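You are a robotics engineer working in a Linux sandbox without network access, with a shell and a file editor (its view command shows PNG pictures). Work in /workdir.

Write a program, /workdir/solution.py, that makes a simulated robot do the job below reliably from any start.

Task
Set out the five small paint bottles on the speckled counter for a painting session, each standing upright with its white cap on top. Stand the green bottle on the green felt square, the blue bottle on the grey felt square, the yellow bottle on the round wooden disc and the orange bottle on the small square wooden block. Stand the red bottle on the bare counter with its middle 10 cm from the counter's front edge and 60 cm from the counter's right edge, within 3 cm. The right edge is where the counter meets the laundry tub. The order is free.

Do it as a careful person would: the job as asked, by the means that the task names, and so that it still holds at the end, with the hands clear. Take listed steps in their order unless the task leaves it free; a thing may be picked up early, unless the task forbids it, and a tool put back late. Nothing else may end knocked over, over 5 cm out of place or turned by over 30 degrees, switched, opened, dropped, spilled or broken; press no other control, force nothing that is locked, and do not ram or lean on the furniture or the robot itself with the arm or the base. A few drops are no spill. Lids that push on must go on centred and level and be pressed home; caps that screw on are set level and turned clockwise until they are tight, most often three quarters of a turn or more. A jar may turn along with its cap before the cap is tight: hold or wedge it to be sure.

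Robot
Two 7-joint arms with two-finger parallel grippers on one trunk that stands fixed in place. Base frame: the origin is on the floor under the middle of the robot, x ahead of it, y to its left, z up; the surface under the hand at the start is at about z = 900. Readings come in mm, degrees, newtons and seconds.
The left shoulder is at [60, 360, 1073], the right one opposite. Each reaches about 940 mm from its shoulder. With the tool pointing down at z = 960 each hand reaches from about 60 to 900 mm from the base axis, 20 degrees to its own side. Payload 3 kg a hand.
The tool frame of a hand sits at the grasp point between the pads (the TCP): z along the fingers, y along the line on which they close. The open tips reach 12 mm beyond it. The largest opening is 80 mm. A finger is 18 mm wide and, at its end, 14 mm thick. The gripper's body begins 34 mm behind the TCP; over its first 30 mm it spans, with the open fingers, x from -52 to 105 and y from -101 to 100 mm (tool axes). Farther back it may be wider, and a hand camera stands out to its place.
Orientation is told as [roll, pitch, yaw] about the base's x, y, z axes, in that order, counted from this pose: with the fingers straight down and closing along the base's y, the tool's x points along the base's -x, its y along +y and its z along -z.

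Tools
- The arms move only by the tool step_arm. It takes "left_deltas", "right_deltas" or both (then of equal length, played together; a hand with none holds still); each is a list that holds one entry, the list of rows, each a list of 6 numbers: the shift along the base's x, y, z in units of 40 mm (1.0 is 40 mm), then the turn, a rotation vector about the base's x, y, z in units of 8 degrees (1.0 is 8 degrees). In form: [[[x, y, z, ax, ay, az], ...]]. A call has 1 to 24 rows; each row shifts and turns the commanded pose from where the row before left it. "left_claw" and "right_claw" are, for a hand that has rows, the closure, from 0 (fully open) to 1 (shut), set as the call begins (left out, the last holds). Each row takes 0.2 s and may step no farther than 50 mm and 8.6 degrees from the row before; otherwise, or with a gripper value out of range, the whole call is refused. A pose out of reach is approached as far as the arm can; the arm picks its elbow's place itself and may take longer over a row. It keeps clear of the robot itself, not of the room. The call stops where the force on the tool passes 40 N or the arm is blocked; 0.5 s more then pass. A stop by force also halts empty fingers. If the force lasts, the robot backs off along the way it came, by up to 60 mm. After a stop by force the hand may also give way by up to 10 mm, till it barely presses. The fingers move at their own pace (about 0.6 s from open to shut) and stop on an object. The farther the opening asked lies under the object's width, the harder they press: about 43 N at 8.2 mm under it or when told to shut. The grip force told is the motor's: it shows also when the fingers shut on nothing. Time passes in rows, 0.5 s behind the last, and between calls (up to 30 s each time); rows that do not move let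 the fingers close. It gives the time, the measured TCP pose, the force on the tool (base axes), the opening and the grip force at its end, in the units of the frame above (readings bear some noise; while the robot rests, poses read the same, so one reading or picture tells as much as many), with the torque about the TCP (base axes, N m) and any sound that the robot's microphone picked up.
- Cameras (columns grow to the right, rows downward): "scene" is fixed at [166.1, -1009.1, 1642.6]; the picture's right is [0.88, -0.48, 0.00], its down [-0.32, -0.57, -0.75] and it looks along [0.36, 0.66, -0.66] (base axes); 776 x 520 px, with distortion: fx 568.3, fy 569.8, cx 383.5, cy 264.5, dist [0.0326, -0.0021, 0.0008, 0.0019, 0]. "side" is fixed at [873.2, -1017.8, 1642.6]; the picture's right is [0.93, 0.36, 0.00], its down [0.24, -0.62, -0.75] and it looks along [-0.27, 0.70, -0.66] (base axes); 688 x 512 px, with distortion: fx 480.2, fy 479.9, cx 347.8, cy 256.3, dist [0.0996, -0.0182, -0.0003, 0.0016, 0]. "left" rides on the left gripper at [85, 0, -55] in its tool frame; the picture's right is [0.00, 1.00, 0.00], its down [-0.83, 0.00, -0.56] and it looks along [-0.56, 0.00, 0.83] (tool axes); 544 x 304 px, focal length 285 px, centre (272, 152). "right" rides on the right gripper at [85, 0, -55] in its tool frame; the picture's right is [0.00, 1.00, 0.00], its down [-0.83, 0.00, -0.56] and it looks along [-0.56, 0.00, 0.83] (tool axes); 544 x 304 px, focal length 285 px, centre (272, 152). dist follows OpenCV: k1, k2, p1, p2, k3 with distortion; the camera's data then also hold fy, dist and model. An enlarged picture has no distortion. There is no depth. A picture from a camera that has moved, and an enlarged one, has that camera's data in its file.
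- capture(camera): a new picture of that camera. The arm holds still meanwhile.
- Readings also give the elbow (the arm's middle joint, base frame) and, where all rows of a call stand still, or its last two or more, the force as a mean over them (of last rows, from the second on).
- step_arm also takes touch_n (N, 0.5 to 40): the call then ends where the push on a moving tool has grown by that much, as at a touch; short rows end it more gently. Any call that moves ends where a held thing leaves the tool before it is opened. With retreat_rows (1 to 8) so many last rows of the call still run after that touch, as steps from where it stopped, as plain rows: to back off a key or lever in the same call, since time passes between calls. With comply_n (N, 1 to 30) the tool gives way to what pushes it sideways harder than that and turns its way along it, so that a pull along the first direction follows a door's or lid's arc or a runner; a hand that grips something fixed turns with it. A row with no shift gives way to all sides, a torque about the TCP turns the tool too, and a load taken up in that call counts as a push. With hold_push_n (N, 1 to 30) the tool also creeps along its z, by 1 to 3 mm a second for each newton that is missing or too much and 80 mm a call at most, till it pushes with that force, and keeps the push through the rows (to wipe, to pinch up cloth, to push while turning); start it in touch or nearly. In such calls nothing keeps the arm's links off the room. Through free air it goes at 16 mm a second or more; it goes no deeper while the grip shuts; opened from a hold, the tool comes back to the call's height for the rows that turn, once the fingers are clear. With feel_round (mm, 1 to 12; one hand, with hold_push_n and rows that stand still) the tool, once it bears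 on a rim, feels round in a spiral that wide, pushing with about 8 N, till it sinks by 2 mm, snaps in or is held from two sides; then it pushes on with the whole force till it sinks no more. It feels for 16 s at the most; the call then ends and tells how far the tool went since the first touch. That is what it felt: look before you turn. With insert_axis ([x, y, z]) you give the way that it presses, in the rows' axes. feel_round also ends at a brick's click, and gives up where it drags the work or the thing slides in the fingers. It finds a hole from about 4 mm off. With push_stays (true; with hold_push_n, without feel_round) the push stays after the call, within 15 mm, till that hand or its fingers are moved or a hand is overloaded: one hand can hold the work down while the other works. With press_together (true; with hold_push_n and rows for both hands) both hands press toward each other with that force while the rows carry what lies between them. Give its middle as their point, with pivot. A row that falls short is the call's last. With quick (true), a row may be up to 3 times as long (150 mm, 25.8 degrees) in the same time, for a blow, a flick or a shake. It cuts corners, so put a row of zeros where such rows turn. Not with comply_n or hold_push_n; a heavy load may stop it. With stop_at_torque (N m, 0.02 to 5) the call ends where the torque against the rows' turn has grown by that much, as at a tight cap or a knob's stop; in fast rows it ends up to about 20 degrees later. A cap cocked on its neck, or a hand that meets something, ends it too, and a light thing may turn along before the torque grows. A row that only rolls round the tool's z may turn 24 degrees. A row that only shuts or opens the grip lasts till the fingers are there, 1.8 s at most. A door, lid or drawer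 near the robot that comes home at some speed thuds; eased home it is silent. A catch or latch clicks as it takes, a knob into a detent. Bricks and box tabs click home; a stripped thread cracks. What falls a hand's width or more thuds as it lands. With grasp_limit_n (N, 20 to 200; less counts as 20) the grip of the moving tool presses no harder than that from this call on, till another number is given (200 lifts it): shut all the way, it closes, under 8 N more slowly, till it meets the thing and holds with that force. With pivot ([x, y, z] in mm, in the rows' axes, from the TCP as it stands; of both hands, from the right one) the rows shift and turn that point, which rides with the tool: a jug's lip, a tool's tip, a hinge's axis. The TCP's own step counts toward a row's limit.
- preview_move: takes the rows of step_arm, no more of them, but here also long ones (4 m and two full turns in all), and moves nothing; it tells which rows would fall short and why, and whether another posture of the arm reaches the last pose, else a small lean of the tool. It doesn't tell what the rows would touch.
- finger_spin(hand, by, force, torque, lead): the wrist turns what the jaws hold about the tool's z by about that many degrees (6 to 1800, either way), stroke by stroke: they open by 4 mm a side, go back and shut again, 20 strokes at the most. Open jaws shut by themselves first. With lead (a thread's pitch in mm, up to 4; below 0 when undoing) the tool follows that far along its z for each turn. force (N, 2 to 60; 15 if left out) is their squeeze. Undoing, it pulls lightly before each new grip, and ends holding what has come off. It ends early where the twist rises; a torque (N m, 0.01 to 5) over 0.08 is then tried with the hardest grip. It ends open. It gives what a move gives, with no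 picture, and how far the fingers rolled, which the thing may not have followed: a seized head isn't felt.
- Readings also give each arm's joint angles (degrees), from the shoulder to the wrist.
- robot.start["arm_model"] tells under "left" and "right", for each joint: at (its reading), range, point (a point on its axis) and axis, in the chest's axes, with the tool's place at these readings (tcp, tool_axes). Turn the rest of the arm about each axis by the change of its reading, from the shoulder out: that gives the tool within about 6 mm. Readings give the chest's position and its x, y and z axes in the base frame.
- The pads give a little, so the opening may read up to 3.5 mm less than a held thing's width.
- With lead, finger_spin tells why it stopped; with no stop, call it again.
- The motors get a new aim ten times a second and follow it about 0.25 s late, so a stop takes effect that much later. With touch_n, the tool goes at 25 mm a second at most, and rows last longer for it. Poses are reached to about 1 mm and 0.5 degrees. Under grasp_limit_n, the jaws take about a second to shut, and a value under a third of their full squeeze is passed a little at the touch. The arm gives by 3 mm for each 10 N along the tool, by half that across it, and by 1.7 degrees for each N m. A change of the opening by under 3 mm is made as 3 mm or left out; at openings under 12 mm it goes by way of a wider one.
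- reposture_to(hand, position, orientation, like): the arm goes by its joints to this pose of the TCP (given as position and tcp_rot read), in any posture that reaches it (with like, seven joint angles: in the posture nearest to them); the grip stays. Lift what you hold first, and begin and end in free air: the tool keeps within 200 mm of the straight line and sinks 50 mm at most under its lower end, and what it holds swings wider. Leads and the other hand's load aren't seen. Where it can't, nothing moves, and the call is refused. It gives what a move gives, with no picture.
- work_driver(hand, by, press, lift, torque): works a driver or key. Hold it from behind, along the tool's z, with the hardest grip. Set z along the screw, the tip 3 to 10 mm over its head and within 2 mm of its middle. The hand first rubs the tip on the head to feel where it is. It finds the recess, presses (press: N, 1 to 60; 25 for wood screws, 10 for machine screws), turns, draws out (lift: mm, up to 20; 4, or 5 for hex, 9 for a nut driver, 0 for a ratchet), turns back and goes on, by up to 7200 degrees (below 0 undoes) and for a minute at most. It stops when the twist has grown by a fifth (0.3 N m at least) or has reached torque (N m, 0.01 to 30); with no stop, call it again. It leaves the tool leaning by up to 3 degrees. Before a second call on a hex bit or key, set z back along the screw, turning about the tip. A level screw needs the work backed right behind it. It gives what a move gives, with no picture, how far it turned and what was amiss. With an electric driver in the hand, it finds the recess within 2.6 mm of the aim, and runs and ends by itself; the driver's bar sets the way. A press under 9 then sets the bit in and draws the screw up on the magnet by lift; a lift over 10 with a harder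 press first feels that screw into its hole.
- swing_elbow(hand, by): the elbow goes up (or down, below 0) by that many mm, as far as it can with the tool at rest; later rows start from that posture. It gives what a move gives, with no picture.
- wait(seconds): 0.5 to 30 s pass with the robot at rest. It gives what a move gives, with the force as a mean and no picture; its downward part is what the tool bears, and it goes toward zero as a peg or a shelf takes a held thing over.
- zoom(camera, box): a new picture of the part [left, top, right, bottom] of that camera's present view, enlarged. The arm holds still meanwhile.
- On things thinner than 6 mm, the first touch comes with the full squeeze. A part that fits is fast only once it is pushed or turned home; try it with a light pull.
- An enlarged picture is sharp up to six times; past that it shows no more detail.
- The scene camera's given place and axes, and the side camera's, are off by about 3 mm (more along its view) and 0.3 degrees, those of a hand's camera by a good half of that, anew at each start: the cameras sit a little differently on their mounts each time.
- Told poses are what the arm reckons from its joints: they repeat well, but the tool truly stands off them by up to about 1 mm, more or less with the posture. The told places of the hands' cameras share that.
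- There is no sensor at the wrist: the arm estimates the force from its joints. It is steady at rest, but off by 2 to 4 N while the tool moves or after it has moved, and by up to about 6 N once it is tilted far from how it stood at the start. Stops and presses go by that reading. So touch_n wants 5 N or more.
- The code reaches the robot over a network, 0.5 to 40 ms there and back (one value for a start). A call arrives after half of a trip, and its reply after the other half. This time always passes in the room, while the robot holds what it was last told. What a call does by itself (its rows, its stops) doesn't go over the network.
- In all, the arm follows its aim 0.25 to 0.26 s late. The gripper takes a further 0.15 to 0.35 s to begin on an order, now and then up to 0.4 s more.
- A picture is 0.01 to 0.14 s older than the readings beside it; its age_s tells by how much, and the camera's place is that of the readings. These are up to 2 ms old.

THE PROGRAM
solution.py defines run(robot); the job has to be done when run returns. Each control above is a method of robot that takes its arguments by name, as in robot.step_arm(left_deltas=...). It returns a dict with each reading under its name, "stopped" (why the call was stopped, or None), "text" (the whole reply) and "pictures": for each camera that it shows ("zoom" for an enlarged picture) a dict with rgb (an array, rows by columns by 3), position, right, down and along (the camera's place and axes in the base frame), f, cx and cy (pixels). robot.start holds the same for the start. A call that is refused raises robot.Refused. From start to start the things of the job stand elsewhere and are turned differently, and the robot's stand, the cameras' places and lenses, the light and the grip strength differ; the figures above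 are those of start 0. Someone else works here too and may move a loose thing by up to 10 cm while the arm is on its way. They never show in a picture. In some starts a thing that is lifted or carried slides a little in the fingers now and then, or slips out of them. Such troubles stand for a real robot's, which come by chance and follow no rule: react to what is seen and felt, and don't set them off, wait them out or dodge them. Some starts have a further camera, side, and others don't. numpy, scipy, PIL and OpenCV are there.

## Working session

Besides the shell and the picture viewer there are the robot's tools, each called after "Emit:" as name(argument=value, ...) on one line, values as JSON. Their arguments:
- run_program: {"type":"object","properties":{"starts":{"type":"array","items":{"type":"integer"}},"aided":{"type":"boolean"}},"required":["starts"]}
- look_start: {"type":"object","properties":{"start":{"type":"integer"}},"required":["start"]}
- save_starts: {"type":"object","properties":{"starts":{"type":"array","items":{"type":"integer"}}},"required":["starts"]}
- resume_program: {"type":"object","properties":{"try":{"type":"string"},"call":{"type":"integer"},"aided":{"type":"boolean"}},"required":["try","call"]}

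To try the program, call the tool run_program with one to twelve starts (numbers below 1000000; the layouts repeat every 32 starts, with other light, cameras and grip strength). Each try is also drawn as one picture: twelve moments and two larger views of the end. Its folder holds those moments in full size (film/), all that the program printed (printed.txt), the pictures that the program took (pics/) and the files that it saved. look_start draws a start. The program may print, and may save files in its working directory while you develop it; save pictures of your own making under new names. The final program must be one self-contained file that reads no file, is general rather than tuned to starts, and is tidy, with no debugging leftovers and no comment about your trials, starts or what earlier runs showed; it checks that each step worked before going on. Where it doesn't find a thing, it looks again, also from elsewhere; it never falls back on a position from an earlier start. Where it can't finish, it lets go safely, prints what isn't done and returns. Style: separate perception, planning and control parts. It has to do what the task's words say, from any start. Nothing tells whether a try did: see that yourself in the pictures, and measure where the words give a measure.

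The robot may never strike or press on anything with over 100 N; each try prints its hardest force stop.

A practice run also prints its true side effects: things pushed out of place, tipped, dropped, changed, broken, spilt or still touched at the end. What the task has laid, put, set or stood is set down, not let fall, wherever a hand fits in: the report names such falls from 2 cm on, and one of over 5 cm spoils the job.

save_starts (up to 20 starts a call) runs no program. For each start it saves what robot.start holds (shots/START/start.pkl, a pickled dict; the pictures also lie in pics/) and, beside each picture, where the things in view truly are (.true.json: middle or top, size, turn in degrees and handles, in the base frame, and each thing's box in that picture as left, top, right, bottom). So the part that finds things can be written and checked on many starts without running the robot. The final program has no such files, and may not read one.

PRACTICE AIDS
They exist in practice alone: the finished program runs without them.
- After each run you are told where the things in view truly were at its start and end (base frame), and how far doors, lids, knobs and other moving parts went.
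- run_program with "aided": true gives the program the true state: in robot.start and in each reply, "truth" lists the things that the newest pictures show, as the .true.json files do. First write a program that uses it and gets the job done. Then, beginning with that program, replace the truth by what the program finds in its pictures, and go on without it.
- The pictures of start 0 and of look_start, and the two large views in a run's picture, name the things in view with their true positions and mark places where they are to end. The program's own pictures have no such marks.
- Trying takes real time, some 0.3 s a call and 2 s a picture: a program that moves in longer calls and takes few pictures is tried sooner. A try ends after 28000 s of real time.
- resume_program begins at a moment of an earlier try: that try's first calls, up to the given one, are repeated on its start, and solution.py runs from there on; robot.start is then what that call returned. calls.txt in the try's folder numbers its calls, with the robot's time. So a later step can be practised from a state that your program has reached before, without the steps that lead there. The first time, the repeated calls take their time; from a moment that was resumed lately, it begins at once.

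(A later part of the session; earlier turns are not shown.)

```bash
cd /workdir && cat src/a_head.py src/b_see.py
```

```text
"""Set five paint bottles out on their places on the counter.

Perception turns hand-camera pictures into the counter's edges, the poses of the job's things
and a map of everything else.  Planning picks arm, grip and route.  Control moves the arms,
checks every step and looks again whenever the world is not as expected.

Lengths are in mm, angles in degrees, forces in N.  Points are in the base frame, except
"counter coordinates": u runs back from the front edge, v leftwards from the right edge.
"""
import heapq
import itertools
from collections import Counter as Tally
from contextlib import suppress
from dataclasses import dataclass, replace
from functools import cached_property

import cv2
import numpy as np
from scipy import ndimage, sparse
from scipy.sparse.csgraph import dijkstra
from scipy.spatial.transform import Rotation

# --------------------------------------------------------------------------------------------
# The job, the robot and some geometry
# --------------------------------------------------------------------------------------------

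COUNTER_Z = 900.0
PLACES = {"yellow": "disc", "green": "green felt", "blue": "grey felt", "red": None, "orange": "block"}
TOLERANCES = {"yellow": 12.0, "green": 15.0, "blue": 15.0, "red": 22.0, "orange": 7.5}
RED_SPOT = np.array([100.0, 600.0])
BOTTLE_RADIUS, BOTTLE_HEIGHT = 16.5, 98.0
SIDES = {"left": 1, "right": -1}
UP = np.array([0.0, 0.0, 1.0])


@dataclass(frozen=True)
class Pose:
    """A point, pitched about y and then yawed about z.

    For a thing it is the middle of its base, with z along its height.  For a hand it is the grasp
    point, with z up the wrist, y along the closing line and the camera on the side of -x.
    """
    point: np.ndarray
    yaw: float = 0.0
    pitch: float = 0.0

    @cached_property
    def matrix(self):
        (cy, cp), (sy, sp) = (part(np.radians([self.yaw, self.pitch])) for part in (np.cos, np.sin))
        return np.array([[cy * cp, -sy, cy * sp], [sy * cp, cy, sy * sp], [-sp, 0, cp]])

    def carry(self, points):
        return np.asarray(points, float) @ self.matrix.T + self.point

    def along(self, length):
        return self.point + self.matrix[:, 2] * length

    def moved_to(self, point):
        return replace(self, point=np.asarray(point, float))

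    def at_height(self, z):
        return self.moved_to([*self.point[:2], z])


def subdivide(path, step, turn):
    """The poses after the path's first one, at most this many mm and degrees apart."""
    poses = []
    for a, b in zip(path, path[1:]):
        angle = np.hypot(b.yaw - a.yaw, b.pitch - a.pitch)
        count = max(1, int(np.ceil(max(np.linalg.norm(b.point - a.point) / step, angle / turn) - 1e-6)))
        poses += [Pose(a.point + t * (b.point - a.point), a.yaw + t * (b.yaw - a.yaw), a.pitch + t * (b.pitch - a.pitch))
                  for t in np.arange(1, count + 1) / count]
    return poses


def direction(angle):
    return np.array([np.cos(np.radians(angle)), np.sin(np.radians(angle)), 0.0])


def bearing(vector):
    return float(np.degrees(np.arctan2(vector[1], vector[0])))


def wrapped(angle, middle=0.0):
    return (angle - middle + 180) % 360 - 180 + middle


def flat_distance(a, b):
    return np.linalg.norm(np.asarray(a)[..., :2] - np.asarray(b)[..., :2], axis=-1)


def box_points(xs, ys, zs):
    return np.array(list(itertools.product(xs, ys, zs)), float)


def grid_of(first, second):
    return np.stack(np.meshgrid(first, second, indexing="ij"), axis=-1)


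def shoulder(hand):
    return np.array([60.0, 360.0 * SIDES[hand], 1073.0])


# --------------------------------------------------------------------------------------------
# Perception: pictures
# --------------------------------------------------------------------------------------------

SURVEY_STEP = 110   # between neighbouring views of the counter
TONES = ["pale", "shade", "dark", "other", "red", "orange", "wood", "yellow", "green", "blue", "pink", "slate"]
TONE = {name: index for index, name in enumerate(TONES)}
HUES = {"red": (-14, 9), "orange": (9, 27), "wood": (27, 41.5), "yellow": (41.5, 70),
        "green": (95, 165), "blue": (212, 232), "pink": (312, 346)}


def finger_corners(opening, side):
    """Corners of one finger in the hand's frame."""
    inner = opening / 2
    tip = box_points((-10, 10), (inner, inner + 15), (-12, 10))
    root = box_points((-12, 12), (inner, inner + 30), (34,))
    return np.vstack([tip, root]) * [1, side, 1]


def balanced_hsv(rgb):
    """Hue, saturation and value, with the picture's bright dull parts taken as white."""
    rgb = rgb.astype(np.float32)
    top = rgb.max(axis=2)
    dull = rgb.min(axis=2) > 0.7 * top
    bright = dull & (top >= np.percentile(top, 50))
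    white = np.median(rgb[bright], axis=0) if bright.any() else np.full(3, top.mean())
    return cv2.split(cv2.cvtColor(rgb / np.maximum(white, 1).astype(np.float32), cv2.COLOR_RGB2HSV))


def tones_of(rgb):
    hue, saturation, value = balanced_hsv(cv2.GaussianBlur(rgb, (0, 0), 0.7))
    bluish = cv2.GaussianBlur(saturation * np.cos(np.radians(hue - 222)), (0, 0), 1.3) > 0.035
    tones = np.select([value < 0.38, bluish & (value < 0.88), value < 0.8],
                      [TONE["dark"], TONE["slate"], TONE["shade"]], TONE["pale"]).astype(np.uint8)
    coloured = (saturation > 0.2) & (value > 0.28)
    tones[coloured] = TONE["other"]
    for name, (low, high) in HUES.items():
        tones[coloured & ((hue - low) % 360 < high - low)] = TONE[name]
    return tones


def speckles_of(rgb):
    """The picture's fine spots without its lines, and where the surface is plain enough to be counter."""
    ground = cv2.medianBlur(rgb, 7)
    _, saturation, value = balanced_hsv(ground)
    level = np.log(ground[..., 1].astype(np.float32) + 10)
    edges = cv2.morphologyEx(level, cv2.MORPH_GRADIENT, np.ones((3, 3)))
    detail = cv2.GaussianBlur(np.log(rgb[..., 1].astype(np.float32) + 10), (0, 0), 0.9) - level
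    detail = np.clip(detail, -0.08, 0.03)
    for line in ((11, 1), (1, 9)):
        detail = detail - cv2.blur(detail, line)
    return detail, (saturation < 0.1) & (value > 0.55) & (edges < 0.07)


class View:
    """A hand camera's picture: its geometry, the tone of each pixel and where it shows bare counter."""

    def __init__(self, picture, hand, hand_pose, opening):
        self.hand = hand
        self.origin = np.array(picture["position"], float)
        lens = [[picture["f"], 0, picture["cx"]], [0, picture["f"], picture["cy"]], [0, 0, 1]]
        self.matrix = np.array(lens) @ np.array([picture["right"], picture["down"], picture["along"]], float)
        rgb = np.ascontiguousarray(picture["rgb"], np.uint8)
        self.tones = tones_of(rgb)
        self.speckles, self.plain = speckles_of(rgb)
        fingers = np.zeros_like(self.tones)
        for side in (-1, 1):
            fill_hull(fingers, self.project(hand_pose.carry(finger_corners(opening, side))), 1)
        self.open = cv2.dilate(fingers, np.ones((9, 9))) == 0
        self.plain &= self.open
        self.compared = np.zeros_like(self.plain)
        self.bare = np.zeros_like(self.plain)

    def project(self, points):
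        rays = (points - self.origin) @ self.matrix.T
        return rays[..., :2] / np.maximum(rays[..., 2:], 5.0)

    def on_level(self, pixels, z):
        """Where the rays through these pixels meet the level z."""
        rays = np.c_[pixels, np.ones(len(pixels))] @ np.linalg.inv(self.matrix).T
        return self.origin + rays * (z - self.origin[2]) / np.minimum(rays[:, 2:], -1e-6)

    def sample(self, image, points):
        """The image's values at these points of the room, zero outside the picture."""
        column, row = np.moveaxis(np.rint(self.project(points)).astype(int), -1, 0)
        inside = (column >= 0) & (column < image.shape[1]) & (row >= 0) & (row < image.shape[0])
        return image[row * inside, column * inside] * inside

    def counter_homography(self):
        return self.matrix @ np.c_[np.eye(3)[:, :2], COUNTER_Z * UP - self.origin]

    def mark_bare(self, other):
        """Add the pixels whose speckles the other view shows at the same place on the counter's level."""
        warp = self.counter_homography() @ np.linalg.inv(other.counter_homography())
        size = self.plain.shape[::-1]
        theirs = cv2.warpPerspective(other.speckles, warp, size)
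        both = self.plain & (cv2.warpPerspective(other.plain.astype(np.float32), warp, size) > 0.9)
        self.compared |= self.open & (cv2.warpPerspective(other.open.astype(np.float32), warp, size) > 0.9)
        weight = both.astype(np.float32)

        def mean(image):
            return cv2.GaussianBlur(image * weight, (0, 0), 7)

        agreement = 0
        for shift in itertools.product((-1, 0, 1), repeat=2):
            moved = np.roll(theirs, shift, (0, 1))
            spread = np.sqrt((mean(self.speckles ** 2) + 2e-6) * (mean(moved ** 2) + 2e-6))
            agreement = np.maximum(agreement, mean(self.speckles * moved) / spread)
        bare = (both & (agreement > 0.4) & (mean(weight) > 0.3)).astype(np.uint8)
        self.bare |= cv2.morphologyEx(bare, cv2.MORPH_OPEN, np.ones((4, 4))) > 0


def add_view(views, view):
    """Add a view, if there is one, and compare it with its neighbours from the same camera."""
    if view:
        for other in views:
            if other.hand == view.hand and 50 < flat_distance(other.origin, view.origin) < 2.2 * SURVEY_STEP:
                view.mark_bare(other)
                other.mark_bare(view)
        views.append(view)
    return view is not None


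def fill_hull(canvas, pixels, value):
    hull = cv2.convexHull(np.rint(np.clip(pixels, -4000, 4000) * 8).astype(np.int32))
    cv2.fillConvexPoly(canvas, hull, value, shift=3)


# --------------------------------------------------------------------------------------------
# Perception: the things of the job
# --------------------------------------------------------------------------------------------

class Model:
    """What a thing looks like: convex parts, each with a score for every tone seen on it.

    The first part is a halo round the thing, in which its own tone counts against it.
    """

    def __init__(self, tone, radius, height, halo, parts, headings=(0,), anchors=None):
        self.tone, self.radius, self.height, self.headings = tone, radius, height, headings
        self.anchors = anchors or [tone]
        self.outlines = [halo] + [points for points, _ in parts]
        self.middles = np.array([points.mean(axis=0) for points in self.outlines])
        self.points = np.vstack(self.outlines)
        self.splits = np.cumsum([len(points) for points in self.outlines])[:-1]
        self.scores = np.zeros((len(parts) + 2, len(TONES)), np.float32)
        self.scores[1, TONE[tone]] = -1
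        for row, (_, liked) in zip(self.scores[2:], parts):
            row[:] = -0.7
            row[[TONE[name] for name in liked]] = list(liked.values())


def rings(*profile):
    angles = np.linspace(0, 2 * np.pi, 20, endpoint=False)
    return np.vstack([np.c_[r * np.cos(angles), r * np.sin(angles), np.full(20, z)] for r, z in profile])


def slab(side, height):
    return box_points((-side / 2, side / 2), (-side / 2, side / 2), (0, height))


def bottle_model(tone):
    r = BOTTLE_RADIUS
    dim = {"shade": 0.0, "slate": 0.0, "dark": 0.0}
    parts = [(rings((r - 1.5, 0), (r, 2), (r, 12)), {tone: 1.0, **dim}),
             (rings((r, 12), (r, 59)), {tone: 1.0, **dim, "pale": 0.1, "shade": 0.1}),
             (rings((r, 59), (r, 72), (14.5, 78), (10, 82)), {tone: 1.0}),
             (rings((11.7, 83), (11.7, BOTTLE_HEIGHT)), {"pale": 0.3, "shade": 0.1, "slate": 0.1})]
    return Model(tone, r, BOTTLE_HEIGHT, rings((r + 6, -5), (r + 6, 80)), parts)


def felt_model(tone, dot):
    parts = [(slab(80, 3), {tone: 1.0, "shade": 0.0, "dark": 0.0}), (rings((17, 5)), {dot: 2.0, tone: -2.0})]
    return Model(tone, 48, 6, slab(96, 3), parts, headings=(0, 22, 45, 68), anchors=[tone, dot])


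MODELS = {
    "green felt": felt_model("green", "yellow"),
    "grey felt": felt_model("slate", "pink"),
    "disc": Model("wood", 38, 8, rings((46, 0), (46, 8)), [(rings((38, 0), (38, 8)), {"wood": 1.0})]),
    "block": Model("wood", 33, 24, slab(64, 24), [(slab(50, 24), {"wood": 1.0, "red": 0.5, "orange": 0.3})],
                   headings=(0, 22, 45, 68)),
    **{tone: bottle_model(tone) for tone in PLACES},
}


@dataclass(frozen=True)
class Thing:
    name: str
    pose: Pose

    @property
    def model(self):
        return MODELS[self.name]

    @property
    def is_bottle(self):
        return self.name in PLACES

    @property
    def is_flat(self):
        return self.model.height < 10

    @property
    def upright(self):
        return abs(self.pose.pitch) < 8

    @property
    def middle(self):
        return self.pose.along(self.model.height / 2)

    def nudged(self, move):
        """The thing shifted by move[:3], and yawed and pitched about its middle by move[3:]."""
        turned = Pose(self.middle + move[:3], self.pose.yaw + move[3], self.pose.pitch + move[4])
        return Thing(self.name, turned.moved_to(turned.along(-self.model.height / 2)))

    def distance(self, points):
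        """Signed distance to the cylinder round the thing."""
        local = (points - self.middle) @ self.pose.matrix
        out = np.hypot(local[..., 0], local[..., 1]) - self.model.radius
        over = np.abs(local[..., 2]) - self.model.height / 2
        return np.hypot(np.maximum(out, 0), np.maximum(over, 0)) + np.minimum(np.maximum(out, over), 0)

    def depth_in(self, view):
        """Orders things from front to back; flat things lie behind all else."""
        return np.linalg.norm(self.middle - view.origin) + 1000 * self.is_flat

    def draw(self, view):
        """The window of the picture that the thing covers and the part seen in each pixel, or None."""
        pixels = view.project(self.pose.carry(self.model.points))
        low = np.maximum(np.floor(pixels.min(axis=0)), 0).astype(int)
        high = np.minimum(np.ceil(pixels.max(axis=0)) + 1, view.tones.shape[::-1]).astype(int)
        if (high <= low).any():
            return None
        canvas = np.zeros((high - low)[::-1], np.uint8)
        outlines = np.split(pixels - low, self.model.splits)
        ranges = np.linalg.norm(self.pose.carry(self.model.middles[1:]) - view.origin, axis=1)
        for part in (0, *(np.argsort(-ranges) + 1)):
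            fill_hull(canvas, outlines[part], int(part) + 1)
        return np.s_[low[1]:high[1], low[0]:high[0]], canvas


def level_under(point, things):
    """The height of what a bottle would stand on at this point."""
    heights = [thing.model.height for thing in things
               if not thing.is_bottle and flat_distance(point, thing.middle) < thing.model.radius - 4]
    return COUNTER_Z + max(heights, default=0)


class Evidence:
    """Judges poses of one thing against some views, given where the other things are."""
    X, Y, Z, YAW, PITCH = np.diag([1, 1, 1, 1.5, 1.5])

    def __init__(self, views, others):
        self.views, self.others = views, others
        self.backdrops = [self._backdrop(view) for view in views]

    def _backdrop(self, view):
        """For each pixel, the score of the foremost other thing there and that thing's depth."""
        claim = np.zeros(view.tones.shape, np.float32)
        depth = np.full(view.tones.shape, np.inf, np.float32)
        for thing in sorted(self.others, key=lambda other: -other.depth_in(view)):
            drawn = thing.draw(view)
            if drawn:
                window, parts = drawn
                solid = parts > 1
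                claim[window][solid] = thing.model.scores[parts, view.tones[window]][solid]
                depth[window][solid] = thing.depth_in(view)
        return claim, depth

    def _pixels(self, thing):
        """For each view: part, tone and rival score of the thing's pixels that nothing hides."""
        for view, (claim, depth) in zip(self.views, self.backdrops):
            drawn = thing.draw(view)
            if drawn:
                window, parts = drawn
                shown = np.where(parts > 1, depth[window] > thing.depth_in(view), (parts > 0) & np.isinf(depth[window]))
                shown &= view.open[window]
                yield parts[shown], view.tones[window][shown], claim[window][shown]

    def gain(self, thing):
        """How much better the pictures are explained with the thing there than without it."""
        return sum(float((thing.model.scores[parts, tones] - claim).sum()) for parts, tones, claim in self._pixels(thing))

    def match(self, thing):
        """The share of fitting pixels in the thing's worst part, and how many of its pixels are in view.

        A part of which little shows is given the benefit of the doubt.
        """
        scores = thing.model.scores
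        counts = np.zeros(scores.shape)
        for parts, tones, _ in self._pixels(thing):
            np.add.at(counts, (parts, tones), 1)
        totals = counts.sum(axis=1)
        pixels = totals[2:].sum()
        benefit = 40 + 0.08 * pixels
        shares = ((counts * (scores >= 0)).sum(axis=1) + benefit) / (totals + benefit)
        return float(shares[1:].min()), int(pixels)

    def confirms(self, thing):
        share, pixels = self.match(thing)
        return share > 0.65 and pixels > 500 and self.gain(thing) > 0.15 * pixels

    def refutes(self, thing):
        share, pixels = self.match(thing)
        return share < 0.5 and pixels > 500

    def refine(self, thing, moves=None, steps=(6, 3, 1.5, 0.7)):
        """Climb to the best pose nearby; unless told other moves, the thing slides and turns on its level."""
        if moves is None:
            moves = [self.X, self.Y] + [self.YAW] * (len(thing.model.headings) > 1 or not thing.upright)
        best = self.gain(thing)
        for step in steps:
            for _ in range(12):
                before = best
                for move, signed in itertools.product(moves, (step, -step)):
                    trial = thing.nudged(move * signed)
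                    gain = self.gain(trial)
                    if gain > best:
                        thing, best = trial, gain
                if best == before:
                    break
        return thing

    def _guesses(self, name, pitch):
        """Poses that would put some part of the thing on each patch of its tones that nothing else explains."""
        model = MODELS[name]
        alongs = (6, 40, 68, 92) if name in PLACES else (model.height,)
        headings = range(0, 360, 30) if pitch else model.headings
        for (view, (claim, _)), tone in itertools.product(zip(self.views, self.backdrops), model.anchors):
            patches = view.open & (((view.tones == TONE[tone]) & (claim <= 0)) | (claim < 0))
            patches = cv2.morphologyEx(patches.astype(np.uint8), cv2.MORPH_OPEN, np.ones((3, 3)))
            _, _, stats, centres = cv2.connectedComponentsWithStats(patches)
            centres = centres[1:][stats[1:, cv2.CC_STAT_AREA] > 40]
            for along, heading in itertools.product(alongs, headings):
                pose = Pose((COUNTER_Z + model.radius * np.sin(np.radians(pitch))) * UP, heading, pitch)
                anchor = pose.along(along)
                for point in view.on_level(centres, anchor[2]):
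                    foot = pose.point + point - anchor
                    if name in PLACES:
                        foot[2] += level_under(point, self.others) - COUNTER_Z
                    yield Thing(name, pose.moved_to(foot))

    def _candidates(self, name, pitch, allowed):
        """The few best poses that start out at this pitch."""
        distinct = {}
        for guess in self._guesses(name, pitch):
            if allowed(guess.middle):
                distinct.setdefault((guess.pose.yaw, *np.rint(guess.pose.point / 8)), guess)
        moves = [self.X, self.Y, self.Z, self.YAW, self.PITCH] if 0 < pitch < 90 else None
        promising = sorted(distinct.values(), key=self.gain, reverse=True)[:8]
        rough = sorted((self.refine(guess, moves, (6, 3)) for guess in promising), key=self.gain, reverse=True)
        return [self.refine(thing, moves, (1.5, 0.7)) for thing in rough[:3]]

    def search(self, name, allowed, pitches=(0,)):
        """The best confirmed pose of the thing at an allowed place, or None.

        A bottle is taken to stand or lie level unless a slanted pose explains the pictures clearly better.
        """
        found = [(self.gain(thing) * (0.85 if 0 < pitch < 90 else 1), thing) for pitch in pitches
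                 for thing in self._candidates(name, pitch, allowed) if self.confirms(thing)]
        if not found:
            return None
        _, thing = max(found, key=lambda entry: entry[0])
        if thing.is_bottle and thing.upright:
            return Thing(name, Pose(thing.middle - BOTTLE_HEIGHT / 2 * UP))
        if thing.pose.pitch < 0:
            return Thing(name, Pose(thing.pose.point, thing.pose.yaw + 180, -thing.pose.pitch))
        return thing


def find_things(views, counter, names, known, fallen_too=False):
    """The known things, with the named ones found anew or else left out.

    What is not found at first is tried again, since things hide and carry one another.
    """
    things = dict(known)
    for _ in range(2):
        for name in sorted(names, key=list(MODELS).index):
            things.pop(name, None)
            pitches = (0, 90, 65, 30) if fallen_too and name in PLACES else (0,)
            evidence = Evidence(views, list(things.values()))
            found = evidence.search(name, lambda point: 0 < counter.coords(point)[0] < 420, pitches)
            if found:
                things[name] = found
        names = set(names) - set(things) if set(names) & set(things) else ()
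    return things
```

```bash
cd /workdir && cat src/c_room.py src/d_plan.py
```

```text
# --------------------------------------------------------------------------------------------
# Perception: the counter and what else stands on it
# --------------------------------------------------------------------------------------------

@dataclass
class Counter:
    """The counter's frame: a point of the front edge (the right corner, once found) and the bearing of u."""
    origin: np.ndarray
    heading: float

    @property
    def axes(self):
        return Pose(UP, self.heading).matrix[:2, :2]

    def coords(self, points):
        return (np.asarray(points)[..., :2] - self.origin) @ self.axes

    def point(self, coords, z=COUNTER_Z):
        flat = np.asarray(coords, float) @ self.axes.T + self.origin
        return np.concatenate([flat, np.full(flat.shape[:-1] + (1,), z)], axis=-1)


def any_view(views, layer, points):
    return np.any([view.sample(getattr(view, layer), points) for view in views], axis=0)


def bare_points(views):
    """Points, about 4 mm apart, of the large stretches of bare counter that the views show."""
    points = Counter(np.zeros(2), 0).point(grid_of(np.arange(-700, 1300, 4.0), np.arange(-1400, 1400, 4.0)))
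    bare = any_view(views, "bare", points)
    labels, _ = ndimage.label(ndimage.binary_dilation(bare, iterations=2))
    return points[bare & (np.bincount(labels[bare], minlength=labels.max() + 1)[labels] > 400)]


def best_step(views, points, inward, width):
    """The line across this direction with most bare counter behind it and, in sight, least before it."""
    depths = points @ inward
    bins = np.arange(depths.min() - width - 1, depths.max() + width + 1)
    witnessed = any_view(views, "compared", points - width * inward)
    behind, before = (np.cumsum(np.histogram(depths, bins, weights=weight * 1.0)[0])
                      for weight in (witnessed, np.ones(len(points))))
    contrast = (behind[2 * width:] - behind[width:-width]) - (before[width:-width] - before[:-2 * width])
    return contrast.max(), bins[contrast.argmax() + width + 1]


def find_front_edge(views):
    """The counter's frame on the longest edge that faces the robot, or None."""
    points = bare_points(views)
    if len(points) < 600:
        return None

    def rate(heading):
        contrast, edge = best_step(views, points, direction(heading), 20)
        return contrast * (edge > 100), heading, edge

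    _, heading, _ = max(rate(angle) for angle in np.arange(-88, 90, 2.0))
    contrast, heading, edge = max(rate(angle) for angle in heading + np.arange(-2, 2, 0.1))
    return Counter(direction(heading)[:2] * (edge - 1.5), heading) if contrast > 120 else None


def find_corner(views, counter):
    """The counter's frame moved to its right corner, or None if the views do not show the counter end."""
    u, v = counter.coords(bare_points(views)).T
    end = np.sort(v[(u > 0) & (u < 250)])[25] - 3
    beyond = counter.point(grid_of(np.arange(10, 200, 10), end - np.arange(20, 120, 10)))
    if any_view(views, "compared", beyond).mean() > 0.4:
        return Counter(counter.point([0, end])[:2], counter.heading)
    return None


class Clutter:
    """Everything on the counter that is not part of the job, as a field of signed distances.

    Whatever no pair of views shows as bare counter is taken to be occupied.  A free-standing thing
    is a little higher than the lines of sight past it allow, for glass and thin parts do not
    block them; what they show to be flat is a mark on the counter.  What hides its own back, as appliances do,
    is taken to be low at its rim and to rise inwards.
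    """
    CELL = 5.0
    LOW, HIGH = np.array([-200.0, -200.0, COUNTER_Z]), np.array([500.0, 1900.0, COUNTER_Z + 280])
    TALLEST = 200.0

    def __init__(self, views, counter, things):
        self.counter = counter
        us, vs, zs = (np.arange(low, high, self.CELL) for low, high in zip(self.LOW, self.HIGH))
        self.cells = grid_of(us, vs)
        self.heights = self._heights(views, counter.point(self.cells), things)
        solid = zs - COUNTER_Z < self.heights[..., None]
        self.field = (ndimage.distance_transform_edt(~solid) - ndimage.distance_transform_edt(solid)) * self.CELL
        self.field -= np.sign(self.field) * self.CELL / 2

    def _heights(self, views, ground, things):
        taken = ~any_view(views, "bare", ground) & (self.cells > 10).all(axis=-1)
        for thing in things:
            for along in np.linspace(0, thing.model.height, 5):
                taken &= flat_distance(ground, thing.pose.along(along)) > thing.model.radius + 16
        taken = ndimage.binary_opening(ndimage.binary_closing(taken, np.ones((3, 3))), np.ones((3, 3)))

        bulk, _ = ndimage.label(ndimage.distance_transform_edt(taken) > 4)
        behind = np.isin(bulk, np.setdiff1d(bulk[-8:], 0))
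        behind = taken & (ndimage.distance_transform_edt(~behind) <= 6)
        heights = behind * (80 + 0.7 * self.CELL * ndimage.distance_transform_edt(behind))

        labels, count = ndimage.label(taken & ~behind)
        for label in range(1, count + 1):
            columns, height = ground[labels == label], 10.0
            while len(columns) > 2 and height < self.TALLEST:
                height += 10
                columns = columns[~any_view(views, "bare", columns + height * UP)]
            width = np.sqrt(np.count_nonzero(labels == label)) * self.CELL
            heights[labels == label] = min(1.25 * height, 2.5 * width) if height > 45 else 0
        return np.minimum(heights, self.TALLEST)

    def distance(self, points):
        coords = np.concatenate([self.counter.coords(points), points[..., 2:]], axis=-1)
        index = np.moveaxis((coords - self.LOW) / self.CELL, -1, 0)
        return ndimage.map_coordinates(self.field, index, order=1, mode="nearest")


# --------------------------------------------------------------------------------------------
# Planning: the hand and its reach
# --------------------------------------------------------------------------------------------

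OPENING = 60.0      # between the pads, before a grip and after it
APPROACH = 60.0     # the straight run along the fingers to and from a grip
SKEW = 28           # the most by which the open fingers can be turned against a lying bottle
LOWEST_GRIP = 20.0  # above the counter, to keep the fingertips off it
TRAVEL_Z = COUNTER_Z + 215
TIGHTEST = -12.0    # the least room (see Scene.room) with which a move is still tried, by touch
CAMERA_MOUNT = np.array([-85.0, 0.0, 55.0])


def spheres(*groups):
    return np.vstack([points for points, _ in groups]), np.concatenate([np.full(len(p), r) for p, r in groups])


FINGERS = [(box_points((-4, 4), (-37, 37), (-5, 8)), 7), (box_points((0,), (-45, 45), (22,)), 14)]
HOUSING = [(box_points((-24, 0, 24), np.linspace(-93, 93, 13), (42, 70, 95)), 8),
           (box_points((44,), (-30, 0, 30), (42, 70, 95)), 8),
           (box_points((-45, -65, -85, -98), (-15, 15), (46, 70)), 9),
           (box_points((0,), (0,), (150, 200, 250)), 62)]
HAND = spheres(*FINGERS, *HOUSING)


def stretch(hand, pose):
    """The distance from shoulder to wrist."""
    return np.linalg.norm(pose.along(210) - shoulder(hand))


def unwound(hand, point, yaw):
    """The yaw, counted the way round that the arm's last joint can turn to it."""
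    return wrapped(yaw, bearing(point - shoulder(hand)) - 55 * SIDES[hand])


def strain(hand, pose):
    """How awkward a pose is for this arm; infinite if it is plainly out of reach."""
    twist = SIDES[hand] * (pose.yaw - bearing(pose.point - shoulder(hand)))
    length = stretch(hand, pose)
    if not (280 < length < 810 and -200 < twist < 95):
        return np.inf
    return max(0, length - 700) / 7 + (twist / 60) ** 2


def backed(pose):
    return pose.moved_to(pose.along(APPROACH))


def overhead(hand, pose):
    """The pose raised until the whole hand is above all things, and drawn in if the arm is short of it there."""
    points, radii = HAND
    lowest = (pose.carry(points)[:, 2] - radii).min()
    if lowest >= TRAVEL_Z:
        return pose
    pose = pose.at_height(pose.point[2] + TRAVEL_Z - lowest)
    inward = direction(bearing(shoulder(hand) - pose.point))
    return pose.moved_to(pose.point + inward * np.clip(stretch(hand, pose) - 780, 0, 70))


def travel(hand, start, end):
    """A path for the empty hand: up, across and down."""
    return [overhead(hand, start), overhead(hand, end), end]


def parking_pose(hand):
    return Pose(shoulder(hand) + [270, 140 * SIDES[hand], 177])


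def lookouts(counter, v):
    """Hands and poses, best first, from which a camera sees the counter's front strip at v."""
    hands = sorted(SIDES, key=lambda hand: flat_distance(shoulder(hand), counter.point([0, v])))
    for hand, (u, pitch) in itertools.product(hands, ((0, 12), (-30, 6), (-70, 0), (-120, -8))):
        camera = Pose(counter.point([u, v], COUNTER_Z + 340), counter.heading, pitch)
        pose = camera.moved_to(camera.carry(-CAMERA_MOUNT))
        if stretch(hand, pose) < 830:
            yield hand, pose


# --------------------------------------------------------------------------------------------
# Planning: moving one bottle
# --------------------------------------------------------------------------------------------

@dataclass
class Scene:
    """What is believed about the counter and the things on it."""
    counter: Counter
    clutter: Clutter
    things: dict
    corner_found: bool

    def others(self, name):
        return [thing for thing in self.things.values() if thing.name != name]

    def without(self, names):
        return replace(self, things={name: thing for name, thing in self.things.items() if name not in names})

    def goal(self, name):
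        """Where the bottle's foot belongs, or None if that is not known."""
        if PLACES[name] is None:
            return self.counter.point(RED_SPOT) if self.corner_found else None
        support = self.things.get(PLACES[name])
        return support and support.pose.along(support.model.height)

    def in_place(self, name):
        bottle, goal = self.things.get(name), self.goal(name)
        return (bottle is not None and goal is not None and bottle.upright
                and flat_distance(bottle.middle, goal) < TOLERANCES[name])

    def room(self, points, radii, name):
        """The least room round each set of spheres, the named bottle aside.

        The job's own things are measured far better than the clutter, so a gap to them counts
        for more; 3 mm from one scores TIGHTEST.
        """
        room = self.clutter.distance(points) - radii
        for thing in self.others(name):
            if not thing.is_flat:
                room = np.minimum(room, 3 * (thing.distance(points) - radii - 3) + TIGHTEST)
        return room.min(axis=-1)

    def hand_room(self, poses, name):
        points, radii = HAND
        points = np.array([pose.carry(points) for pose in poses])
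        above = (points[..., 2] - radii).min(axis=-1) > COUNTER_Z + 3
        return np.where(above, self.room(points, radii, name), -np.inf)

    def bottle_room(self, bottles):
        axes = np.array([bottle.pose.carry(box_points((0,), (0,), (16, 40, 64, 86))) for bottle in bottles])
        return self.room(axes, BOTTLE_RADIUS, bottles[0].name)

    def standing_gap(self, point, name):
        """The gap on the counter round a bottle stood at this point, its own support aside."""
        own = PLACES[name] and self.things.get(PLACES[name])
        gaps = [flat_distance(point, thing.pose.along(along)) - thing.model.radius
                for thing in self.others(name) for along in np.linspace(0, thing.model.height, 5)
                if thing.is_bottle or not (own and flat_distance(point, own.middle) < 10)]
        return min(gaps, default=np.inf) - BOTTLE_RADIUS


@dataclass(frozen=True)
class Grip:
    """How a bottle is held: how far from its foot, and at what pitch the hand is when the bottle stands."""
    along: float
    pitch: float

    def bottle(self, name, hand_pose):
        """The bottle in a hand at this pose."""
        pose = replace(hand_pose, pitch=hand_pose.pitch - self.pitch)
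        return Thing(name, pose.moved_to(pose.along(-self.along)))

    def point_on(self, bottle):
        point = bottle.pose.along(self.along)
        return np.r_[point[:2], max(point[2], COUNTER_Z + LOWEST_GRIP)]

    def fits(self, name):
        """Whether the bottle so held is clear of the gripper's housing."""
        points, radii = spheres(*HOUSING)
        return (self.bottle(name, Pose(np.zeros(3))).distance(points) > radii).all()


@dataclass(frozen=True)
class Transfer:
    name: str
    hand: str
    grip: Grip
    pick: Pose
    carry: list
    place: Pose

    def reach_in(self, start):
        return travel(self.hand, start, backed(self.pick)) + [self.pick]

    def reach_out(self):
        return self.carry + [self.place, backed(self.place), overhead(self.hand, backed(self.place))]


def settled(bottle):
    """The bottle as it stands or lies once the hand has let go of it."""
    pose = bottle.pose
    if bottle.upright:
        return Thing(bottle.name, Pose(pose.point))
    return Thing(bottle.name, Pose(np.r_[pose.point[:2], COUNTER_Z + BOTTLE_RADIUS], pose.yaw + 180 * (pose.pitch < 0), 90))


def crowding(room):
    return np.where(room > TIGHTEST, np.maximum(0, 24 - room) ** 2 / 12, np.inf)


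def picks_of(bottle, hand, keep_lying):
    """Grips and hand poses for the bottle.  One that is not upright is held in the plane of its slant.

    If it is only to be laid elsewhere, it may also be taken anywhere along its body, and askew.
    """
    if bottle.upright:
        options = [(Grip(73, pitch), yaw, pitch) for pitch in (0, -15, -30) for yaw in range(0, 360, 10)]
    else:
        alongs, skews = ((22, 45, 68), (0, -SKEW, SKEW)) if keep_lying else ((58, 68), (0,))
        options = [(Grip(along, pitch - side * bottle.pose.pitch), bottle.pose.yaw + 90 - 90 * side + skew, pitch)
                   for along, skew, pitch, side in itertools.product(alongs, skews, range(-40, 41, 20), (1, -1))]
    for grip, yaw, pitch in options:
        if (abs(grip.pitch) > 56) == keep_lying and grip.fits(bottle.name):
            point = grip.point_on(bottle)
            yield grip, Pose(point, unwound(hand, point, yaw), pitch)


def low_route(scene, name, start, end, foot_z):
    """The way for a hanging bottle between two points: round other things and away from the front edge."""
    ends = scene.counter.coords(np.array([start, end]))
    us = np.arange(min(20, ends[:, 0].min()), 380, 5.0)
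    vs = np.arange(ends[:, 1].min() - 120, ends[:, 1].max() + 120, 5.0)
    cells = grid_of(us, vs).reshape(-1, 2)
    points, radii = spheres((box_points((0,), (0,), (16, 45)), BOTTLE_RADIUS), (box_points((0,), (0,), (85,)), 30))
    room = scene.room(scene.counter.point(cells, foot_z)[:, None] + points, radii, name)
    toll = 1 + (np.maximum(0, 45 - room) / 10) ** 2 + (np.maximum(0, 80 - cells[:, 0]) / 30) ** 2

    index = np.arange(len(cells)).reshape(len(us), len(vs))
    links = [(index[:-1], index[1:]), (index[:, :-1], index[:, 1:]),
             (index[:-1, :-1], index[1:, 1:]), (index[:-1, 1:], index[1:, :-1])]
    a, b = (np.concatenate([link[side].ravel() for link in links]) for side in (0, 1))
    graph = sparse.csr_matrix(((toll[a] + toll[b]) * flat_distance(cells[a], cells[b]), (a, b)), (len(cells),) * 2)
    first, last = (int(flat_distance(cells, point).argmin()) for point in ends)
    _, before = dijkstra(graph, directed=False, indices=last, return_predecessors=True)
    chain = [first]
    while chain[-1] != last:
        chain.append(before[chain[-1]])
    smooth = ndimage.uniform_filter1d(cells[chain], 5, axis=0, mode="nearest")
    return scene.counter.point(np.vstack([ends[0], smooth[3:-2:3], ends[1]]))


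class Planner:
    """Proposes ways to move one bottle, the easiest first."""
    LIFTS = (45, 85, 135)

    def __init__(self, scene, name, barred):
        self.scene, self.name, self.barred = scene, name, barred
        self.bottle = scene.things[name]
        self.routes = {}

    def to_goal(self):
        """Transfers onto the bottle's own place, none if it has fallen or that place is taken."""
        goal = self.scene.goal(self.name)
        if goal is None or not self.bottle.upright:
            return
        spots = [(goal, 0)]
        if PLACES[self.name] is None:
            spots += [(goal + offset * direction(angle), offset) for offset in (8, 16) for angle in range(0, 360, 60)]
        gaps = [self.scene.standing_gap(spot, self.name) for spot, _ in spots]
        yield from self._transfers([(spot, cost + 2 * max(0, 20 - gap)) for (spot, cost), gap in zip(spots, gaps) if gap > 4])

    def to_spare_spot(self, keep_lying=False):
        """Transfers to a free spot, out of the way, from which the bottle's place is easier to reach."""
        scene, here = self.scene, self.bottle.middle
        goals = {name: goal for name in PLACES if (goal := scene.goal(name)) is not None}
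        goal = goals.get(self.name, here)
        shunned = [(point, 45) for point in goals.values()]
        shunned += [(thing.middle, 130) for thing in scene.others(self.name) if not thing.upright]
        next_hand = min(SIDES, key=lambda hand: flat_distance(shoulder(hand), goal))
        spots = []
        offsets = np.arange(-480, 481, 30) + scene.counter.coords(here)[1]
        for spot in scene.counter.point(grid_of(np.arange(70, 221, 30), offsets)).reshape(-1, 3):
            gap = min(scene.standing_gap(spot, self.name), scene.clutter.distance(spot[None] + 20 * UP)[0] - BOTTLE_RADIUS,
                      *(flat_distance(spot, point) - radius for point, radius in shunned))
            if gap > 15 and (flat_distance(spot, here) > 50 or not self.bottle.upright):
                onward = max(0, flat_distance(spot, shoulder(next_hand)) - 680) / 3
                spots.append((spot, (flat_distance(here, spot) + flat_distance(spot, goal)) / 30 + onward + max(0, 50 - gap) / 4))
        yield from self._transfers(sorted(spots, key=lambda entry: entry[1])[:30], keep_lying)

    def blockers(self):
        """The fewest standing bottles without which this fallen one would be much easier to pick up."""
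        def cost(group):
            planner = Planner(self.scene.without(group), self.name, self.barred)
            return min(planner._pick_cost(self.bottle, keep_lying) for keep_lying in (False, True))

        near = [thing.name for thing in self.scene.others(self.name)
                if thing.is_bottle and thing.upright and flat_distance(thing.middle, self.bottle.middle) < 200]
        for count in range(1, len(near) + 1):
            group = min(itertools.combinations(near, count), key=cost)
            if cost(group) + 15 < cost(()):
                return group
        return ()

    def _costs(self, hand, poses):
        """How hard it is for this hand to go into each of these poses and out again."""
        costs = np.array([max(strain(hand, pose), strain(hand, backed(pose))) for pose in poses])
        for (index, pose), bar in itertools.product(enumerate(poses), self.barred):
            if abs(pose.yaw - bar.yaw) < 25 and abs(pose.pitch - bar.pitch) < 15 and np.linalg.norm(pose.point - bar.point) < 40:
                costs[index] += 40
        near = np.flatnonzero(np.isfinite(costs))
        if len(near):
            runs = [poses[i].moved_to(poses[i].along(length)) for i in near for length in (0, APPROACH / 2, APPROACH)]
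            costs[near] += crowding(self.scene.hand_room(runs, self.name).reshape(-1, 3).min(axis=1))
        return costs

    def _picks(self, bottle, hand, keep_lying):
        """The costs, grips and poses with which this hand can pick the bottle up, the cheapest first."""
        picks = list(picks_of(bottle, hand, keep_lying))
        costs = self._costs(hand, [pose for _, pose in picks])
        for index, (grip, pose) in enumerate(picks):
            if not bottle.upright and abs(wrapped(2 * (pose.yaw - bottle.pose.yaw))) > SKEW:
                costs[index] += 30 + crowding(self.scene.bottle_room([grip.bottle(self.name, pose)]))[0]
        return [(costs[index], *picks[index]) for index in np.argsort(costs) if np.isfinite(costs[index])]

    def _pick_cost(self, bottle, keep_lying):
        return min((entry[0] for hand in SIDES for entry in self._picks(bottle, hand, keep_lying)), default=np.inf)

    def _places(self, hand, grip, spots, keep_lying):
        """The cheapest hand poses that put the bottle down on the spots, with their costs."""
        height, pitch = (LOWEST_GRIP, grip.pitch - 90 * np.sign(grip.pitch)) if keep_lying else (grip.along, grip.pitch)
        options = [(Pose(spot + height * UP, unwound(hand, spot, yaw), pitch), cost)
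                   for spot, cost in spots for yaw in range(0, 360, 10 if len(spots) < 15 else 20)]
        costs = self._costs(hand, [pose for pose, _ in options]) + [cost for _, cost in options]
        for index in np.flatnonzero(np.isfinite(costs)) if keep_lying else ():
            laid = settled(grip.bottle(self.name, options[index][0]))
            brink = max(0, 70 - self.scene.counter.coords(laid.middle)[0])
            costs[index] += crowding(self.scene.bottle_room([laid]))[0] + brink + self._pick_cost(laid, False)
        return [(options[i][0], costs[i]) for i in np.argsort(costs)[:40] if np.isfinite(costs[i])]

    def _transfers(self, spots, keep_lying=False):
        """Yields costs and transfers, carried as low as is clear."""
        queue, order = [], itertools.count()
        for hand in SIDES if spots else ():
            places = {}
            for pick_cost, grip, pick in self._picks(self.bottle, hand, keep_lying)[:3 if keep_lying else None]:
                if grip not in places:
                    places[grip] = self._places(hand, grip, spots, keep_lying)
                for place, place_cost in places[grip]:
                    cost = pick_cost + place_cost + abs(place.yaw - pick.yaw) / 30 + abs(pick.pitch)
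                    queue.append((cost, next(order), 0, Transfer(self.name, hand, grip, pick, [], place)))
        heapq.heapify(queue)
        for _ in range(400):
            if not queue:
                return
            cost, _, attempt, transfer = heapq.heappop(queue)
            carry = self._carry(transfer, self.LIFTS[attempt])
            if carry:
                yield cost, replace(transfer, carry=carry)
            elif attempt + 1 < len(self.LIFTS):
                heapq.heappush(queue, (cost + 10, next(order), attempt + 1, transfer))

    def _carry(self, transfer, lift):
        """The poses from above the pick to above the place, or None if hand or bottle would lack room."""
        pick, place, grip = transfer.pick, transfer.place, transfer.grip
        z = max(pick.point[2], place.point[2]) + lift
        key = (*pick.point[:2].round(), *place.point[:2].round(), round(z))
        if key not in self.routes:
            self.routes[key] = low_route(self.scene, self.name, pick.point, place.point, z - grip.along)
        route = self.routes[key]
        carry = [Pose(np.r_[point[:2], z], pick.yaw + t * (place.yaw - pick.yaw), pick.pitch + t * (place.pitch - pick.pitch))
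                 for point, t in zip(route, np.linspace(0, 1, len(route)))]
        poses = [pick] + subdivide([pick, *carry, place], 15, 8)
        bottles = [grip.bottle(self.name, pose) for pose in poses]
        for room in (self.scene.hand_room(poses, self.name), self.scene.bottle_room(bottles)):
            if room.min() < min(12, room[0], room[-1]) - 2:
                return None
        return carry


def proposals(scene, names, movable, barred):
    """Yields series of costs and transfers to try for the named bottles, in order of preference.

    Fallen bottles come first, with whatever bottles hem them in; then the direct moves; then
    moves by way of a spare spot, for a place that is taken or beyond the same hand.
    """
    planners = [Planner(scene, name, barred) for name in names]
    for planner in planners:
        if not planner.bottle.upright:
            yield planner.to_spare_spot()
            yield from (Planner(scene, name, barred).to_spare_spot() for name in planner.blockers() if name in movable)
            yield planner.to_spare_spot(keep_lying=True)
    yield heapq.merge(*(planner.to_goal() for planner in planners), key=lambda entry: entry[0])
    yield from (planner.to_spare_spot() for planner in planners if planner.bottle.upright)
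```

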